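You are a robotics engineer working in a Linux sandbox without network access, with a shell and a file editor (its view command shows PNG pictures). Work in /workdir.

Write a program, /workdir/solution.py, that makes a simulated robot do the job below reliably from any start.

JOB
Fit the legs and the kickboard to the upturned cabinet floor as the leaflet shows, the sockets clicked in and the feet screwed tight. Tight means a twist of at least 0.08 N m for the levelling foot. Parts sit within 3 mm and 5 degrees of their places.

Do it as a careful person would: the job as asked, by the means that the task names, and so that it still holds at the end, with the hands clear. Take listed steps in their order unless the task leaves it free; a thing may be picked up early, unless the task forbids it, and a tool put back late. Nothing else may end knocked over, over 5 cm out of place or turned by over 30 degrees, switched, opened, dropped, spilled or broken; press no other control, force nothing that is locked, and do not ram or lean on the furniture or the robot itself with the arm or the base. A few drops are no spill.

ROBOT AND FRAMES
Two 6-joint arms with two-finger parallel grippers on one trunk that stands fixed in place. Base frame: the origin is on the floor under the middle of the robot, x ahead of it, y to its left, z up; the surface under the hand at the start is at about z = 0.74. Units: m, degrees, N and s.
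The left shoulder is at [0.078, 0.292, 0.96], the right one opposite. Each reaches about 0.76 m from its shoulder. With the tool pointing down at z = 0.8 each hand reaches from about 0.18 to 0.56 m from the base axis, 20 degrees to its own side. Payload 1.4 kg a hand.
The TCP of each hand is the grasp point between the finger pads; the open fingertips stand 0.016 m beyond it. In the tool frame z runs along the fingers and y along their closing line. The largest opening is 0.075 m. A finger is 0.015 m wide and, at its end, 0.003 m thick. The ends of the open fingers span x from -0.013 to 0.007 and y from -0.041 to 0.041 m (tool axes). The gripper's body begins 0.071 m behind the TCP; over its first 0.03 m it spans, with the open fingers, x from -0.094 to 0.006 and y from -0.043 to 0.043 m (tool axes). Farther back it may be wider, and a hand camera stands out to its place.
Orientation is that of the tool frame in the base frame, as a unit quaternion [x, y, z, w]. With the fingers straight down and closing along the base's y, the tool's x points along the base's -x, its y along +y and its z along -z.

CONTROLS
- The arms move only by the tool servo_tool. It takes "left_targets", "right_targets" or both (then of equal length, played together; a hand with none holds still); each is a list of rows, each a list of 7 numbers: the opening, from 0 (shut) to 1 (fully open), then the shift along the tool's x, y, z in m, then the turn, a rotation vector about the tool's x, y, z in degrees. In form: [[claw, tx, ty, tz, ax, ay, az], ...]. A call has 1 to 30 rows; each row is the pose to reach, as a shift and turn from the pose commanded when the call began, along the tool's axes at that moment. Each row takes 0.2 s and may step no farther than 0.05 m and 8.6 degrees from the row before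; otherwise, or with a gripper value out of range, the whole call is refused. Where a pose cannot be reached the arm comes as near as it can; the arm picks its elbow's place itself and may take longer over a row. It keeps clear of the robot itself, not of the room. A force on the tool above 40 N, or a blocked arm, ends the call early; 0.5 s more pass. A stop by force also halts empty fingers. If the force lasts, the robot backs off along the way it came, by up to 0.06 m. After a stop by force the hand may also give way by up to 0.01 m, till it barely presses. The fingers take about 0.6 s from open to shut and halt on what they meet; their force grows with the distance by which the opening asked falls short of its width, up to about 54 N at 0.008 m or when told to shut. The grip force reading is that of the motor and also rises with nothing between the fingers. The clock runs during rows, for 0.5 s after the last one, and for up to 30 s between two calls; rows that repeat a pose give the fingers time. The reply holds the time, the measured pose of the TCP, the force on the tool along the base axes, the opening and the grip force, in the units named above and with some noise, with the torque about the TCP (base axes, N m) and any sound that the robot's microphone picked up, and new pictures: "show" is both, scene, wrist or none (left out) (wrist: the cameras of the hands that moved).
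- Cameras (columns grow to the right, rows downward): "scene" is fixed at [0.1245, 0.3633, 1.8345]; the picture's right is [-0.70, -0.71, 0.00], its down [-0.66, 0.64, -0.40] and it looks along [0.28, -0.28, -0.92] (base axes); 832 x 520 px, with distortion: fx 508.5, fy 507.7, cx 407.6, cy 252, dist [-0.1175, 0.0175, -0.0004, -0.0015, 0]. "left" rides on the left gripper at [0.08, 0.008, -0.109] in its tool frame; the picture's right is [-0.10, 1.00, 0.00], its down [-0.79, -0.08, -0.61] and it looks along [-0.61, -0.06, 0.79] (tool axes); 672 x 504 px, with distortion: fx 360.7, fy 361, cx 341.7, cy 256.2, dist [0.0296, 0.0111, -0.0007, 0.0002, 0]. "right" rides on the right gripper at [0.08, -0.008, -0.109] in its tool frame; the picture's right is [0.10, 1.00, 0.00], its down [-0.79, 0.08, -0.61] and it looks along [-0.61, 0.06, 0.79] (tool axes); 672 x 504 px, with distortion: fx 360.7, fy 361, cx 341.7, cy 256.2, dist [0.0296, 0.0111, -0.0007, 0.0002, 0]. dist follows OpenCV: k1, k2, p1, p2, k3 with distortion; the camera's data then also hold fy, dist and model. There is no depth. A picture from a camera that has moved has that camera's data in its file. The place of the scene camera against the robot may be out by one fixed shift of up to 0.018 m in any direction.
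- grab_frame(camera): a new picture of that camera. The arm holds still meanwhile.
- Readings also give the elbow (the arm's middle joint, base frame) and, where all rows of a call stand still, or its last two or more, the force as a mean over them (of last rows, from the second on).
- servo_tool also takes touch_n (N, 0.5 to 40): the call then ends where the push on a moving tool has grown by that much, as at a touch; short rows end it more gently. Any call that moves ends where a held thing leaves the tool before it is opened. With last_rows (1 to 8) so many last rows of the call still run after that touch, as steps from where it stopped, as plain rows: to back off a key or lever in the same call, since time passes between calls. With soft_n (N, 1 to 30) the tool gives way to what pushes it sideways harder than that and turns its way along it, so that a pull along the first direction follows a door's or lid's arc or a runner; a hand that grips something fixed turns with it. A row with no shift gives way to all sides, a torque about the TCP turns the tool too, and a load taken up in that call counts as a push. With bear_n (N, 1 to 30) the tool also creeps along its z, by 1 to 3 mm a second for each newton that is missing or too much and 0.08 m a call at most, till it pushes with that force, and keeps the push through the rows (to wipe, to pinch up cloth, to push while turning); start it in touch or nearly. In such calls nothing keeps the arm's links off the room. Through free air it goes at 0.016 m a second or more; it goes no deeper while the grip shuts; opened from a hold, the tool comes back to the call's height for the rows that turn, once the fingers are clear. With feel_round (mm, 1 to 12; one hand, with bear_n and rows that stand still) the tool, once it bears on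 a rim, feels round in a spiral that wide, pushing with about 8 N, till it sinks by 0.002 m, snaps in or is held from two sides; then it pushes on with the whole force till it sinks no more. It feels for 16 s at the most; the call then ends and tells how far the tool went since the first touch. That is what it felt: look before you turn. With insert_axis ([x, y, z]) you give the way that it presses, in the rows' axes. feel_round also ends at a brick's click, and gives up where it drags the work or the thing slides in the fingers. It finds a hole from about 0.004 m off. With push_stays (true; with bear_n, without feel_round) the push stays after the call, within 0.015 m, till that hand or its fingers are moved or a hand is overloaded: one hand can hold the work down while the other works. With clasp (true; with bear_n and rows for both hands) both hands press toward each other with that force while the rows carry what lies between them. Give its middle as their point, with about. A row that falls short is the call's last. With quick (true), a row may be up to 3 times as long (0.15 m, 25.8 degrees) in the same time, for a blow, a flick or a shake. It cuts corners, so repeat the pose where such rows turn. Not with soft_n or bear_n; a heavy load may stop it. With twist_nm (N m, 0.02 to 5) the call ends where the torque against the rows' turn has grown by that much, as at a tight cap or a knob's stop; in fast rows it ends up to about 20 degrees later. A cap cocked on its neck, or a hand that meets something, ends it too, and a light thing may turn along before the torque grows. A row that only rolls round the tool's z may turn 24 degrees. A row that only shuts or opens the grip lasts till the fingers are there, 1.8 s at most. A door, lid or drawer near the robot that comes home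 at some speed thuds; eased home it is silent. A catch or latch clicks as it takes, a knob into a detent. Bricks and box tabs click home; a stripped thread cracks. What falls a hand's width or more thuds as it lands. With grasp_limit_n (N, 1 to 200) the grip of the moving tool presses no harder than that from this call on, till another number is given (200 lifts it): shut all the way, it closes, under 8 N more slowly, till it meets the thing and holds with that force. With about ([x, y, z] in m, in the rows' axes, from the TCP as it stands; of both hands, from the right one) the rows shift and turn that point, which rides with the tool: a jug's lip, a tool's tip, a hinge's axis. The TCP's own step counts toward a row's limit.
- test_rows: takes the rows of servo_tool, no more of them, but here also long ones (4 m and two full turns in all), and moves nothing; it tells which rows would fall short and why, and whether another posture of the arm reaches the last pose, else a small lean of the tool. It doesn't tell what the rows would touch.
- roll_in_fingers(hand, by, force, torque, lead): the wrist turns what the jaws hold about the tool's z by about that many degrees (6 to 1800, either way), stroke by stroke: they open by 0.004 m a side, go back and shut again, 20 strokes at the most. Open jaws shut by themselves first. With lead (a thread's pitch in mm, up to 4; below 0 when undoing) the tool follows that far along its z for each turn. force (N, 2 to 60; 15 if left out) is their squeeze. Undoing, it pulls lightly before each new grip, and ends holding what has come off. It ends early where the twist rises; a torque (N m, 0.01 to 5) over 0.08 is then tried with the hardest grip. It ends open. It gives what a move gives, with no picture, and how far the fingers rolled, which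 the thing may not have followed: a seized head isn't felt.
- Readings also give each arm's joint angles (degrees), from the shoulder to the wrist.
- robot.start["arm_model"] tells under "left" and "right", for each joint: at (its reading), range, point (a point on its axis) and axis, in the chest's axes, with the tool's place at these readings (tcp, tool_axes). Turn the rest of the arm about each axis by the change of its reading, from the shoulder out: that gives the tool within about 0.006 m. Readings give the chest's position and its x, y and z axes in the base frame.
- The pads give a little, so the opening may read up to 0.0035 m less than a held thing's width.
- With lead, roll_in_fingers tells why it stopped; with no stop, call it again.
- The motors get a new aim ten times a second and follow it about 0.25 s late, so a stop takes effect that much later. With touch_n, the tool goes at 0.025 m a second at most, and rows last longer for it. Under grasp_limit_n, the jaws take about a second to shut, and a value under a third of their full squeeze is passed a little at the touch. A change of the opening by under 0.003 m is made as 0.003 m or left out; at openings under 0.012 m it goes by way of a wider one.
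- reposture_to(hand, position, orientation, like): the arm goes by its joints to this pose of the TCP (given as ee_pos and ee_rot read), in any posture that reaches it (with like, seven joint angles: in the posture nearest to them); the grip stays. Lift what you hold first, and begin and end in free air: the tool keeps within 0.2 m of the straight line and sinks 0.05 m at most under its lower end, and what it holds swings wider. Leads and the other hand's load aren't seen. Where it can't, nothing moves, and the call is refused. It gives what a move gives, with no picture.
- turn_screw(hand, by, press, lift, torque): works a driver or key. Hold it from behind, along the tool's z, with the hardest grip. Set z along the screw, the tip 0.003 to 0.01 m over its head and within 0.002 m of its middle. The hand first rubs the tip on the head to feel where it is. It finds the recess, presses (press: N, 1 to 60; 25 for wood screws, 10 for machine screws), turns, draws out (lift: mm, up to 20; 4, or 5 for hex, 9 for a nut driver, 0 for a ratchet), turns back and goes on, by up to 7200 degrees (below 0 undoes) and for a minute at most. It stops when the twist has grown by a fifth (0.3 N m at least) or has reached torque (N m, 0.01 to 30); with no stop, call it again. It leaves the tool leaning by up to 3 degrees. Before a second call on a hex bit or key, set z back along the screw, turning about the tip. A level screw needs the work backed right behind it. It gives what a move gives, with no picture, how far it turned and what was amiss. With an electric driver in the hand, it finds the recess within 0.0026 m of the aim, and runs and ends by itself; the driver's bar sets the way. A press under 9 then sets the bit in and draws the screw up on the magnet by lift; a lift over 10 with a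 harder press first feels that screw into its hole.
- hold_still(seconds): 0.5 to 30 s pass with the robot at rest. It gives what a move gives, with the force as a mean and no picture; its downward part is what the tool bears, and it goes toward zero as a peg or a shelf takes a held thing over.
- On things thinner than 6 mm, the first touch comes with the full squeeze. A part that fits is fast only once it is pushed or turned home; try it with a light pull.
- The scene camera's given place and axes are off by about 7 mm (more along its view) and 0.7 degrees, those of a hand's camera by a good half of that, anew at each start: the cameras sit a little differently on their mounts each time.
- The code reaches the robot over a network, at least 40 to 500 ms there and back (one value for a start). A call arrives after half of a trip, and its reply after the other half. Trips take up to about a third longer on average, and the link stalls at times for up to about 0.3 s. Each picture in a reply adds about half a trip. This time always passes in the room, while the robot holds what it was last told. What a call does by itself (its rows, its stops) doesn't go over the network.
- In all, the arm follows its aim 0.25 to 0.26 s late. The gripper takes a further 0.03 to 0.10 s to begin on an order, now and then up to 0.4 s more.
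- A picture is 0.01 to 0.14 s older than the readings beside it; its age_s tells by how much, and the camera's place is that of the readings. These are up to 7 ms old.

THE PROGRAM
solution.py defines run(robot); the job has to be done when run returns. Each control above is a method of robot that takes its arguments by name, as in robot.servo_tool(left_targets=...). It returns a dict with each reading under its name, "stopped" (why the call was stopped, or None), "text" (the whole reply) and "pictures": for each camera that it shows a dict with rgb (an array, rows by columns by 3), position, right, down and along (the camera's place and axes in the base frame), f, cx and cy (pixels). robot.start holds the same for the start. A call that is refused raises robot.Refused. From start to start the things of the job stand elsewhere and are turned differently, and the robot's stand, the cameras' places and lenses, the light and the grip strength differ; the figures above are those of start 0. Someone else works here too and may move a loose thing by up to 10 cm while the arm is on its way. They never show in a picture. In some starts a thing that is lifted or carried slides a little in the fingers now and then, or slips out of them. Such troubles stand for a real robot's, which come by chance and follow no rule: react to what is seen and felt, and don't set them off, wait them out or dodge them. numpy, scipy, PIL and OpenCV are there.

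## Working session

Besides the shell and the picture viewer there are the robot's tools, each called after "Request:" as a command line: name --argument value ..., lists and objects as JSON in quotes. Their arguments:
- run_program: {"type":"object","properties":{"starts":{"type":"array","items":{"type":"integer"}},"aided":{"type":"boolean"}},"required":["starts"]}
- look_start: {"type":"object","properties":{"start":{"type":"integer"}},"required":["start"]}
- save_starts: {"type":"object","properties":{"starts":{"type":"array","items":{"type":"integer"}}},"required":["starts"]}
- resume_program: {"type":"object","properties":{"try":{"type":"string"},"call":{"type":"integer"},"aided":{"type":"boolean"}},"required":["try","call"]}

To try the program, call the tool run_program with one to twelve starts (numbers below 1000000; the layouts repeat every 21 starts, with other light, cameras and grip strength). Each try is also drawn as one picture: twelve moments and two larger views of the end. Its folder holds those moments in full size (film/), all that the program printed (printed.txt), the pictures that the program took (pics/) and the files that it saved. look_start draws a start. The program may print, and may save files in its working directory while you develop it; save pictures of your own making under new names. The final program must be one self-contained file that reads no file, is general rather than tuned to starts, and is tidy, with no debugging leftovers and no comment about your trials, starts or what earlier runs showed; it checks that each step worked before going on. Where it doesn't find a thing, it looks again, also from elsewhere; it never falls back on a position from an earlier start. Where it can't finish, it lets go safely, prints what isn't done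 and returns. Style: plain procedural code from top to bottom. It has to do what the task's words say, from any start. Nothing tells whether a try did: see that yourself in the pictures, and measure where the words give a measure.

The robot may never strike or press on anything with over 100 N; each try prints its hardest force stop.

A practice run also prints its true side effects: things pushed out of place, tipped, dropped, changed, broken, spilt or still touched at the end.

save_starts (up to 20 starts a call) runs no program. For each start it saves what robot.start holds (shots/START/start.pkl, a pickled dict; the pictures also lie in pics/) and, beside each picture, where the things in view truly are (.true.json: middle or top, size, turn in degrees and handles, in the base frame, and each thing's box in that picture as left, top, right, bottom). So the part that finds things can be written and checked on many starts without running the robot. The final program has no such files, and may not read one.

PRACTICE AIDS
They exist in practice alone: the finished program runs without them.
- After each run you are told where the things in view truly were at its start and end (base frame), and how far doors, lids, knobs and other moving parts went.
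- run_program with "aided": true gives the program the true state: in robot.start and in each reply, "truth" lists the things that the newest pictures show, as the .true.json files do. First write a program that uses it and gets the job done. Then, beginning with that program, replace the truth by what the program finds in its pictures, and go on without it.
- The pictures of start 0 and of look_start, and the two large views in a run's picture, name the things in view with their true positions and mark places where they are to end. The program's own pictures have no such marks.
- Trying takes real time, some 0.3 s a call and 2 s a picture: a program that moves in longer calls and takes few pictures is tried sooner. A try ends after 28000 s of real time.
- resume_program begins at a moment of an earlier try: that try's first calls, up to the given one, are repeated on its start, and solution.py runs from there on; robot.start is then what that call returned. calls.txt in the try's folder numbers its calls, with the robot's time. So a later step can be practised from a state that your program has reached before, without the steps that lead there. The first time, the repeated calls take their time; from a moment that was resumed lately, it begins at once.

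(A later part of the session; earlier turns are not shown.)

```bash
cd /workdir && wc -l src/*
```

```text
  109 src/p00_head.py
  139 src/p10_shapes.py
  209 src/p20_vision.py
  102 src/p30_arm.py
  196 src/p40_moving.py
  227 src/p45_clearance.py
  235 src/p50_calibration.py
  278 src/p55_survey.py
  259 src/p60_grasping.py
  160 src/p70_fitting.py
   84 src/p80_board.py
 1998 total
```

```bash
cd /workdir && cat src/p00_head.py src/p10_shapes.py
```

```text
"""Fit sockets, legs, clips, feet and kickboard to the upturned cabinet floor.

The hand cameras measure everything against edge models of the parts. The floor's holes and
edges also calibrate the arms, whose readings are some millimetres and degrees off.
"""
from itertools import combinations, permutations, product

import cv2
import numpy as np
from scipy import ndimage
from scipy.optimize import least_squares, linear_sum_assignment
from scipy.spatial import ConvexHull
from scipy.spatial.distance import cdist
from scipy.spatial.transform import Rotation

MM = 0.001
DEG = np.pi / 180
TABLE = 0.74
HANDS = ("left", "right")
SIDE = {"left": 1.0, "right": -1.0}
UP = np.array([0.0, 0.0, 1.0])


# ---------------------------------------------------------------- frames

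def rot_about(axis, angle):
    """Turns about a base axis, one for each angle."""
    turn = np.zeros(np.shape(angle) + (3, 3))
    a, b = (axis + 1) % 3, (axis + 2) % 3
    turn[..., axis, axis] = 1
    turn[..., a, a] = turn[..., b, b] = np.cos(angle)
    turn[..., b, a] = np.sin(angle)
    turn[..., a, b] = -turn[..., b, a]
    return turn


def rot_x(angle):
    return rot_about(0, angle)


def rot_y(angle):
    return rot_about(1, angle)


def rot_z(angle):
    return rot_about(2, angle)


def frame(turn=np.eye(3), place=(0, 0, 0)):
    pose = np.zeros(np.broadcast_shapes(turn.shape[:-2], np.shape(place)[:-1]) + (4, 4))
    pose[..., :3, :3], pose[..., :3, 3], pose[..., 3, 3] = turn, place, 1
    return pose


def inverse(pose):
    back = np.swapaxes(pose[..., :3, :3], -1, -2)
    return frame(back, -(back @ pose[..., :3, 3:])[..., 0])


def apply(pose, points):
    """Points carried by one pose, or the same points by each of many poses."""
    points = np.asarray(points, float)
    place = pose[..., None, :3, 3] if points.ndim > 1 else pose[..., :3, 3]
    return points @ np.swapaxes(pose[..., :3, :3], -1, -2) + place


def shifted(pose, by):
    return frame(pose[..., :3, :3], pose[..., :3, 3] + by)


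def turn_of(vector):
    return cv2.Rodrigues(np.asarray(vector, float))[0]


def vector_of(turn):
    return Rotation.from_matrix(turn).as_rotvec()


def moved(pose, step):
    """The pose shifted and turned about its own origin, along the base axes."""
    return frame(turn_of(step[3:]) @ pose[:3, :3], pose[:3, 3] + step[:3])


def step_between(old, new):
    turn = new[..., :3, :3] @ np.swapaxes(old[..., :3, :3], -1, -2)
    return np.concatenate([new[..., :3, 3] - old[..., :3, 3], vector_of(turn)], -1)


def yaw_of(pose):
    return np.arctan2(pose[1, 0] - pose[0, 1], pose[0, 0] + pose[1, 1])


def tilt_of(pose):
    return np.arccos(np.clip(pose[2, 2], -1, 1))


def wrap(angle, period=2 * np.pi):
    return (angle + period / 2) % period - period / 2


def unit(vector):
    return vector / (np.linalg.norm(vector, axis=-1, keepdims=True) + 1e-12)


def spread(millimetres, degrees):
    """Standard deviations of a pose step."""
    return np.r_[np.ones(3) * millimetres * MM, np.ones(3) * degrees * DEG]


# ---------------------------------------------------------------- shapes (in mm, z up from the base)

TOP, BLACK, GREY, WHITE, GREEN, WOOD, VOID, HOLE, HAND, RIM = range(10)


def solid(points, material, traced=True, sparse=1.0):
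    """A convex piece with its faces and edges."""
    points = np.asarray(points, float) * MM
    hull = ConvexHull(points)
    edges, between = [], []
    for face, (corners, neighbours) in enumerate(zip(hull.simplices, hull.neighbors)):
        for k, other in enumerate(neighbours):
            if face < other and hull.equations[face, :3] @ hull.equations[other, :3] < 1 - 1e-9:
                edges.append(points[np.delete(corners, k)])
                between.append((face, other))
    middle = points.mean(0)
    return {"points": points[hull.vertices], "faces": hull.equations, "edges": np.array(edges),
            "between": np.array(between), "planes": np.unique(hull.equations.round(8), axis=0),
            "middle": middle, "radius": np.linalg.norm(points - middle, axis=1).max(),
            "material": material, "traced": traced, "sparse": sparse}


def circle(radius, sides=32, x=0.0, y=0.0):
    angles = np.arange(sides) * 2 * np.pi / sides
    return np.c_[x + radius * np.cos(angles), y + radius * np.sin(angles)]


def rounded(half, radius, steps):
    """A square with rounded corners; with two steps they are cut off."""
    angles = np.linspace(0, np.pi / 2, steps)
    corner = half - radius + radius * np.c_[np.cos(angles), np.sin(angles)]
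    return np.vstack([corner * (sx, sy) for sx in (-1, 1) for sy in (-1, 1)])


def layers(*pairs):
    return np.vstack([np.c_[shape, np.full(len(shape), z)] for shape, z in pairs])


def prism(shape, low, high):
    return layers((shape, low), (shape, high))


def box(xs, ys, zs):
    return [(x, y, z) for x in xs for y in ys for z in zs]


def socket_shape(peg=4.7, low=10.0, plate=5.7, corner=7.0, boss=23.0, bevel=1.0, tip=1.0):
    pieces = [solid(layers((rounded(29 - bevel, corner - bevel, 5), low),
                           (rounded(29, corner, 5), low + bevel),
                           (rounded(29, corner, 5), low + plate - bevel),
                           (rounded(29 - bevel, corner - bevel, 5), low + plate)), BLACK),
              solid(layers((circle(boss), low + plate - 1), (circle(boss), 38 - bevel),
                           (circle(boss - bevel), 38)), BLACK)]
    for x, y in PEGS:
        pieces.append(solid(layers((circle(peg - tip, 12, x, y), 0), (circle(peg, 12, x, y), 1.5),
                                   (circle(peg, 12, x, y), low + 1)), BLACK))
    return pieces


def leg_shape(half=13.0, cut=4.0, spigot=22.0, bore=11.3, sunk=1.3, bevel=0.4, tip=0.5, wide=16.0):
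    return [solid(layers((rounded(half - tip, cut, 2), 0), (rounded(half, cut, 2), tip),
                         (rounded(half, cut, 2), spigot + 1)), BLACK),
            solid(layers((circle(wide), spigot), (circle(wide), 95 - bevel),
                         (circle(wide - bevel), 95)), BLACK),
            solid(prism(circle(bore), 94.95 - sunk, 95 - sunk), VOID)]


def foot_shape(stem=10.5, neck=30.0, collar=16.8, knob=48.3, rim=27.1, bevel=2.0, under=1.0, tip=3.5):
    return [solid(layers((circle(stem - tip, 24), 0), (circle(stem, 24), tip),
                         (circle(stem, 24), neck + 1)), BLACK),
            solid(prism(circle(collar), neck, knob + 1), BLACK),
            solid(layers((circle(rim - under, 12), knob), (circle(rim, 12), knob + under),
                         (circle(rim, 12), 64 - bevel), (circle(rim - bevel, 12), 64)), BLACK)]


def clip_shape(inner=16.7, outer=21.0, gap=34.7, neck=3.8, head=10.7, back=35.1, end=38.1, cut=2.2,
               drop=2.6, tall=15.3):
    angles = (np.linspace(gap, 360 - gap, 19) - 90) * DEG
    ways = np.c_[np.cos(angles), np.sin(angles)]
    pieces = [solid(prism(np.vstack([ways[i:i + 2] * inner, ways[i:i + 2] * outer]), 0, tall), GREY)
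              for i in range(18)]
    return pieces + [solid(box((-neck, neck), (inner + 1, back + 1), (0, tall)), GREY),
                     solid(box((-head, head), (back, end), (2.4, tall - drop))
                           + box((2.4 - head, head - 2.4), (back, end), [0])
                           + box((cut - head, head - cut), (back, end), [tall]), GREY)]


def floor_shape():
    return [solid(box((-170, 170), (-120, 120), (-0.05, 0)), WHITE, sparse=2.0),
            solid(box((-169.9, 169.9), (-119.9, 119.9), (-16, -0.05)), RIM, traced=False),
            solid(prism(np.array([(-11.5, 72), (11.5, 72), (0, 89.5)]), 0, 0.05), HOLE)]


def board_shape(inner=5.3, outer=15.45, wall=3.6, lip=2.9, low=22.0, high=53.9, thick=8.1, proud=16.6,
                cut=2.4, rise=4.0):
    pieces = [solid(box((-170, 170), (-thick, thick), (0, 115)), GREEN, sparse=2.0)]
    for x, side in product((-115, 115), (-1, 1)):
        far, faces = x + side * outer, (-proud, lip - proud)
        pieces += [solid(box((far - side * wall, far), (lip - proud, -thick), (low, high)), BLACK),
                   solid(box((x + side * inner, far), faces, (low + rise, high))
                         + box((x + side * (inner + cut), far), faces, [low]), BLACK)]
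    return pieces


def stand_shape(near=45.0, far=68.0, slot=10.0, wide=29.0, high=30.0, base=6.0):
    return [solid(box((-far, far), (-wide, wide), (0, base)), WOOD)] + [
        solid(box((a * near, a * far), (b * slot, b * wide), (base, high)), WOOD)
        for a, b in product((-1, 1), (-1, 1))]


def finger_shape(side):
    sections = [[(x, side * y, z) for x in (6.5, far) for y in (0, thick)]
                for z, far, thick in ((16, -4, 2), (0, -18, 5), (-28, -42, 15), (-44, -56, 20),
                                      (-58, -70, 23), (-72, -94, 23))]
    return [solid(a + b, HAND, traced=False) for a, b in zip(sections, sections[1:])]


PEGS = [(x, y) for x in (-20, 20) for y in (-20, 20)]
SHAPES = {
    "socket": socket_shape(), "leg": leg_shape(), "foot": foot_shape(), "clip": clip_shape(),
    "floor": floor_shape(), "board": board_shape(), "stand": stand_shape(),
    "block": [solid(box((-78, 78), (-78, 78), (0, 41)), WOOD)] + [
        solid(prism(circle(11.5, 16, 2 * x, 2 * y), 41, 41.05), HOLE) for x, y in PEGS],
    "leaflet": [solid(box((-210, 210), (-97, 97), [0]) + box((-210, 210), [0], [265]), WHITE)],
    "trunk": [solid(box((-100, 180), (-450, 450), (745, 850)), HAND, traced=False)],
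    "holes": [solid(prism(circle(4.7, 16, x, y), 0, 0.05), HOLE, sparse=0.7) for x, y in PEGS],
    "finger+": finger_shape(1), "finger-": finger_shape(-1),
    "palm": [solid(box((-94, 7), (-60, 60), (-100, -62)), HAND, traced=False)],
    "link": [solid(layers((circle(30, 6), -42), (circle(54, 8), 0), (circle(30, 6), 42)), HAND,
                   traced=False)],
}


def hand_things(tool, opening):
    return [{"kind": "finger+", "pose": tool @ frame(place=(0, opening / 2, 0))},
            {"kind": "finger-", "pose": tool @ frame(place=(0, -opening / 2, 0))},
            {"kind": "palm", "pose": tool}]
```

```bash
cd /workdir && cat src/p20_vision.py src/p30_arm.py
```

```text
# ---------------------------------------------------------------- edge fitting

# Nominal colours, as parts of the floor's white; a pair of them gives the channel of an edge.
COLOURS = np.array([[0.78, 0.67, 0.48], [0.18, 0.18, 0.19], [0.5, 0.52, 0.55], [1.0, 1.0, 1.0],
                    [0.52, 0.64, 0.54], [0.85, 0.62, 0.42], [0.03, 0.03, 0.03], [0.3, 0.26, 0.2],
                    [0.2, 0.2, 0.2], [0.6, 0.5, 0.35]])


def edge_channels():
    """Per pair (inside, outside) the mix of colours that rises outward, or zeros."""
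    table = np.zeros((len(COLOURS), len(COLOURS), 3))
    for a, b in ((BLACK, TOP), (BLACK, WHITE), (BLACK, GREEN), (BLACK, WOOD), (BLACK, GREY),
                 (BLACK, RIM), (GREY, WHITE), (GREEN, WHITE), (VOID, BLACK), (HOLE, WHITE),
                 (HOLE, WOOD), (TOP, WHITE), (RIM, WHITE), (WOOD, WHITE), (HAND, WHITE),
                 (HAND, TOP), (HAND, GREEN), (HAND, WOOD), (HAND, RIM)):
        table[a, b] = unit(COLOURS[b] - COLOURS[a])
    for a in (GREY, GREEN):
        for b in (TOP, WOOD, RIM):
            table[a, b] = (1.6, 0.0, -1.5) if a == GREY else (2.0, -1.7, 0.0)
    table[GREY, GREEN] = (-1.0, 2.0, -1.0)
    return table - table.transpose(1, 0, 2)


CHANNELS = edge_channels()


def make_view(picture, pose, white):
    return {"rgb": picture["rgb"].astype(np.float32) / np.float32(white), "pose": pose,
            "f": np.array([picture["f"], picture.get("fy", picture["f"])]),
            "centre": np.array([picture["cx"], picture["cy"]]),
            "dist": np.array(picture.get("dist", np.zeros(5)), float), "own": []}


def to_pixels(view, xy):
    k1, k2, p1, p2, k3 = view["dist"]
    x, y = xy[..., 0], xy[..., 1]
    r = np.minimum(x * x + y * y, 2.0)
    gain = 1 + r * (k1 + r * (k2 + r * k3))
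    bent = np.stack([x * gain + 2 * p1 * x * y + p2 * (r + 2 * x * x),
                     y * gain + 2 * p2 * x * y + p1 * (r + 2 * y * y)], -1)
    return bent * view["f"] + view["centre"]


def project(view, points):
    local = apply(inverse(view["pose"]), points)
    return to_pixels(view, local[..., :2] / np.maximum(local[..., 2:], 1e-3))


def to_rays(view, pixels):
    lens = np.array([[view["f"][0], 0, view["centre"][0]], [0, view["f"][1], view["centre"][1]],
                     [0, 0, 1]])
    xy = cv2.undistortPoints(np.array(pixels, float).reshape(-1, 1, 2), lens, view["dist"])[:, 0]
    return np.c_[xy, np.ones(len(xy))] @ view["pose"][:3, :3].T


def on_level(view, pixels, height):
    rays = to_rays(view, pixels)
    eye = view["pose"][:3, 3]
    return eye + rays * (height - eye[2]) / np.minimum(rays[:, 2:], -1e-3)


def inside_picture(view, pixels, margin):
    rows, columns = view["rgb"].shape[:2]
    return ((pixels > margin) & (pixels < np.array([columns, rows]) - 1 - margin)).all(-1)


def cast(view, things, xy):
    """Material, depth and index of the thing that each ray meets first."""
    rays = np.c_[xy, np.ones(len(xy))]
    depth = np.full(len(rays), np.inf)
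    material = np.full(len(rays), TOP)
    owner = np.full(len(rays), -1)
    ways = unit(rays)
    for index, thing in enumerate(things):
        pose = inverse(view["pose"]) @ thing["pose"]
        for piece in SHAPES[thing["kind"]]:
            middle = apply(pose, piece["middle"])
            along = ways @ middle
            near = np.nonzero((middle @ middle - along ** 2 < piece["radius"] ** 2)
                              & (along > -piece["radius"]))[0]
            if not len(near):
                continue
            normals = piece["planes"][:, :3] @ pose[:3, :3].T
            slope = rays[near] @ normals.T
            slope[np.abs(slope) < 1e-12] = 1e-12
            reach = (normals @ pose[:3, 3] - piece["planes"][:, 3]) / slope
            enter = np.where(slope < 0, reach, -np.inf).max(1)
            leave = np.where(slope > 0, reach, np.inf).min(1)
            enter -= 0.004 * (piece["material"] == VOID) * (enter < leave)
            hit = (enter < leave) & (enter > 0) & (enter < depth[near])
            depth[near[hit]], material[near[hit]] = enter[hit], piece["material"]
            owner[near[hit]] = index
    return material, depth, owner


def outline(view, things, spacing):
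    """Points on the outlines of the things' pieces (camera frame), and outward normals."""
    points, normals = [np.zeros((0, 3))], [np.zeros((0, 2))]
    for thing in things:
        pose = inverse(view["pose"]) @ thing["pose"]
        eye = inverse(pose)[:3, 3]
        for piece in SHAPES[thing["kind"]]:
            if not piece["traced"]:
                continue
            facing = piece["faces"][:, :3] @ eye + piece["faces"][:, 3] > 0
            rim = facing[piece["between"][:, 0]] != facing[piece["between"][:, 1]]
            ends = apply(pose, piece["edges"][rim])
            ends = ends[ends[:, :, 2].max(1) > 0.03]
            if not len(ends):
                continue
            length = np.linalg.norm(ends[:, 1] - ends[:, 0], axis=1)
            total = np.r_[0, np.cumsum(length)]
            middle = apply(pose, piece["middle"])
            gap = spacing * np.linalg.norm(middle) / view["f"][0] * piece["sparse"]
            marks = np.arange(gap / 2, total[-1], gap)
            which = np.searchsorted(total, marks) - 1
            way = ends[which, 1] - ends[which, 0]
            spot = ends[which, 0] + way * ((marks - total[which]) / length[which])[:, None]
            plane = np.cross(spot, way)
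            plane *= -np.sign(plane @ middle)[:, None]
            ahead = spot[:, 2] > 0.03
            points.append(spot[ahead])
            normals.append(unit(plane[ahead, :2]))
    return np.vstack(points), np.vstack(normals)


def visible_edges(view, things, others, reach, spacing=3.0):
    """Outline points that show a colour step: base frame place, normal and channel of each."""
    points, normals = outline(view, things, spacing)
    xy = points[:, :2] / points[:, 2:]
    keep = (np.abs(xy) < 1.3).all(1) & inside_picture(view, to_pixels(view, xy), reach + 3)
    points, normals, xy = points[keep], normals[keep], xy[keep]
    scene = things + others + view["own"]
    offsets = np.array([-1.0, 1.5, 3.0, -3.0 - reach, 3.0 + reach]) / view["f"][0]
    probes = (xy[None] + offsets[:, None, None] * normals[None]).reshape(-1, 2)
    material, depth, owner = (a.reshape(5, -1) for a in cast(view, scene, probes))
    channel = CHANNELS[material[0], material[1]]
    keep = (owner[0] >= 0) & (owner[0] < len(things)) & channel.any(1)
    keep &= (material[1] == material[2]) & (depth[0] > points[:, 2] - 0.02)
    keep &= (depth[1] > points[:, 2] - 0.004) | (owner[1] == owner[0])
    keep &= ~((material == HAND) & (material[0] != HAND)).any(0)
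    return apply(view["pose"], points[keep]), normals[keep], channel[keep]


def find_steps(view, points, normals, channel, reach):
    """How far along its normal each edge lies in the picture (pixels), and its strength."""
    ticks = np.arange(-reach - 3, reach + 3.01, 0.5)
    across = normals[:, ::-1] * (1, -1)
    line = project(view, points)[:, None] + ticks[None, :, None] * normals[:, None]
    profile = 0
    for side in (-1.0, 0.0, 1.0):
        spots = (line + side * across[:, None]).astype(np.float32)
        profile = profile + cv2.remap(view["rgb"], spots[..., 0], spots[..., 1], cv2.INTER_LINEAR,
                                      borderMode=cv2.BORDER_REPLICATE) / 3
    slope = ndimage.gaussian_filter1d((profile * channel[:, None]).sum(2), 1.6, order=1) * 2
    peak = (slope[:, 6:-6] >= slope[:, 5:-7]) & (slope[:, 6:-6] > slope[:, 7:-5])
    score = slope[:, 6:-6] * peak * np.exp(-0.5 * (ticks[6:-6] / reach) ** 2)
    best = score.argmax(1) + 6
    rows = np.arange(len(best))
    before, at, after = slope[rows, best - 1], slope[rows, best], slope[rows, best + 1]
    fine = np.clip((after - before) / np.maximum(2 * (2 * at - before - after), 1e-9), -1, 1)
    return ticks[best] + 0.5 * fine, np.where(score.max(1) > 0, at, 0.0)


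def edge_rows(view, points, normals, origin):
    """Pixels along each normal per shift and turn of the points about the origin."""
    local = apply(inverse(view["pose"]), points)
    xy = local[:, :2] / local[:, 2:]
    pull = np.c_[normals, -(normals * xy).sum(1)] * view["f"][0] / local[:, 2:]
    pull = pull @ view["pose"][:3, :3].T
    return np.c_[pull, np.cross(points - origin, pull)]


def fit_edges(views, things, others, slack, reaches=(10, 5, 3, 2), centre=None, spacing=3.0):
    """Move the things as one until their outlines lie on the pictures' edges.

    slack gives the deviations allowed from centre (left out: the first thing's pose). The result
    holds the first thing's pose, the information on it, and the share of edges that agree.
    """
    pose = things[0]["pose"]
    centre = pose if centre is None else centre
    prior = np.diag(1 / np.asarray(slack) ** 2)
    result = {"pose": pose, "info": np.zeros((6, 6)), "share": 0.0, "count": 0}
    for reach in reaches:
        change = pose @ inverse(things[0]["pose"])
        placed = [{"kind": t["kind"], "pose": change @ t["pose"]} for t in things]
        terms = []
        for view in views:
            points, normals, channel = visible_edges(view, placed, others, reach, spacing)
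            if len(points):
                miss, strength = find_steps(view, points, normals, channel, reach)
                terms.append(np.c_[edge_rows(view, points, normals, pose[:3, 3]), miss,
                                   np.clip(strength / 0.012 - 0.3, 0, 1)])
        if sum(map(len, terms)) < 8:
            return dict(result, share=0.0, count=0)
        terms = np.vstack(terms)
        rows, miss, clear = terms[:, :6], terms[:, 6], terms[:, 7]
        back, step = step_between(pose, centre), np.zeros(6)
        for width in np.geomspace(reach, max(0.12 * reach, 0.35), 6):
            weight = clear / (1 + ((miss - rows @ step) / width) ** 2) ** 2
            info = (rows.T * weight) @ rows / max(0.7, 0.15 * reach) ** 2
            pull = rows.T @ (weight * miss) / max(0.7, 0.15 * reach) ** 2
            step = np.linalg.solve(info + prior, pull + prior @ back)
        pose = moved(pose, step)
        agree = (np.abs(miss - rows @ step) < 0.9) & (clear > 0.3)
        result = {"pose": pose, "info": info, "share": agree.mean(), "count": int(agree.sum())}
    return result


# ---------------------------------------------------------------- arm geometry

SHOULDER = {hand: np.array([0.06, 0.3 * SIDE[hand], 0.9599]) for hand in HANDS}
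LOWEST = np.array([-100, -50, 24, -84, 6, -114]) * DEG
HIGHEST = np.array([125, 114, 168, 84, 174, 114]) * DEG
MIDWAY = np.array([20, 30, 90, 40, 90, 0]) * DEG
DOWN = np.diag([-1.0, 1.0, -1.0])
# Carries poses as an arm reads them to where they are; the robot doesn't stand quite level.
STANCE = {hand: np.eye(4) for hand in HANDS}


def chain(hand, q):
    """Tool pose, joint places and joint axes; q may hold many postures."""
    side, q = SIDE[hand], np.asarray(q)
    base = STANCE[hand][:3, :3] @ rot_z(-side * q[..., 0])
    upper = base @ rot_y(q[..., 1])
    fore = upper @ rot_y(q[..., 2] - np.pi / 2)
    wrist = fore @ rot_y(q[..., 3])
    swung = wrist @ rot_z(side * (q[..., 4] - np.pi / 2))
    rolled = swung @ rot_x(-side * q[..., 5])
    links = [0 * base[..., 0], 0.02 * base[..., 0], 0.264 * upper[..., 2],
             fore @ (0.245, 0, 0.06), 0.074 * wrist[..., 0], 0 * base[..., 0]]
    places = apply(STANCE[hand], SHOULDER[hand]) + np.cumsum(np.stack(links, -2), -2)
    axes = np.stack([-side * base[..., 2], base[..., 1], base[..., 1], base[..., 1],
                     side * wrist[..., 2], -side * swung[..., 0]], -2)
    tool = frame(rolled @ rot_y(np.pi / 2), places[..., 5, :] + rolled @ (0.1663, 0, -0.044))
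    return tool, places, axes


def tool_at(hand, q):
    return chain(hand, q)[0]


def jacobian(hand, q, point=None):
    tool, places, axes = chain(hand, q)
    return np.vstack([np.cross(axes, (tool[:3, 3] if point is None else point) - places).T, axes.T])


def joints_for(hand, tool):
    """The posture for each tool pose; the elbow comes out straight where it is too far."""
    tool = inverse(STANCE[hand]) @ tool
    side, turn = SIDE[hand], tool[..., :3, :3]
    centre = tool[..., :3, 3] - turn @ (0.044, 0, 0.1663) - SHOULDER[hand]
    bearing = np.arctan2(centre[..., 1], centre[..., 0])
    local = rot_z(-bearing) @ turn
    dip = wrap(np.arctan2(-local[..., 2, 2], local[..., 0, 2]) - np.pi / 2) + np.pi / 2
    swing = np.arcsin(np.clip(local[..., 1, 2], -1, 1))
    rest = rot_z(-swing) @ rot_y(-dip) @ local
    roll = np.arctan2(rest[..., 2, 1], rest[..., 1, 1])
    out = np.hypot(centre[..., 0], centre[..., 1]) - 0.02 - 0.074 * np.cos(dip)
    up = centre[..., 2] + 0.074 * np.sin(dip)
    upper, fore = 0.264, np.hypot(0.245, 0.06)
    bend = np.arccos(np.clip((out ** 2 + up ** 2 - upper ** 2 - fore ** 2) / (2 * upper * fore),
                             -1, 1))
    lift = np.arctan2(out, up) - np.arctan2(fore * np.sin(bend), upper + fore * np.cos(bend))
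    elbow = bend + np.arctan2(0.06, 0.245)
    return np.stack([-side * bearing, lift, elbow, dip - lift - elbow + np.pi / 2,
                     np.pi / 2 + side * swing, -side * roll], -1)


def leeway(q):
    """The angle that is left to the nearest joint limit."""
    return np.minimum(q - LOWEST, HIGHEST - q).min(-1)


def bearing_of(hand, point):
    away = point - SHOULDER[hand]
    return np.arctan2(away[..., 1], away[..., 0])


def hand_turn(yaw, pitch, lean=0.0):
    """Fingers down, pitched away from the camera's side, then turned about the vertical."""
    return rot_z(yaw) @ rot_y(-np.asarray(pitch)) @ rot_x(lean) @ DOWN


def weight_torques(hand, q):
    tool, places, axes = chain(hand, q)
    middles = (places[..., 1:4, :] + places[..., 2:5, :]) / 2
    masses = [(1.47, middles[..., 0, :], 2), (0.98, middles[..., 1, :], 3),
              (0.47, middles[..., 2, :], 4), (1.0, places[..., 5, :] + 0.07 * tool[..., :3, 2], 6)]
    return sum((np.cross(point[..., None, :] - places, -9.8 * mass * UP) * axes).sum(-1)
               * (np.arange(6) < carriers) for mass, point, carriers in masses)


# An arm's errors: joint offsets, the camera's seat, sag per N m, joint gains, and its stance.
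ERRORS = np.r_[np.zeros(12), np.array([0, 0.02, 0.12, 0.4, 0.15, 0]) * DEG, np.zeros(11)]
ERROR_SPREAD = np.r_[np.full(6, 1.6 * DEG), spread(3, 0.6),
                     np.array([0.01, 0.03, 0.1, 0.3, 0.5, 0.01]) * DEG, np.full(6, 0.003),
                     0.002, 0.002, 0.004, 0.6 * DEG, 0.9 * DEG]
PLAY = np.array([0.15, 0.02, 0.0, 0.09, 0.13, 0.07]) * DEG


def joint_error(hand, q, way, errors):
    """True minus read joint angles; way tells to which side each motor pulls."""
    return (errors[:6] + errors[12:18] * weight_torques(hand, q) + errors[18:24] * (q - MIDWAY)
            - PLAY * way)


def stance_of(hand, errors):
    return moved(frame(place=SHOULDER[hand]), np.r_[errors[24:], 0]) @ frame(place=-SHOULDER[hand])
```

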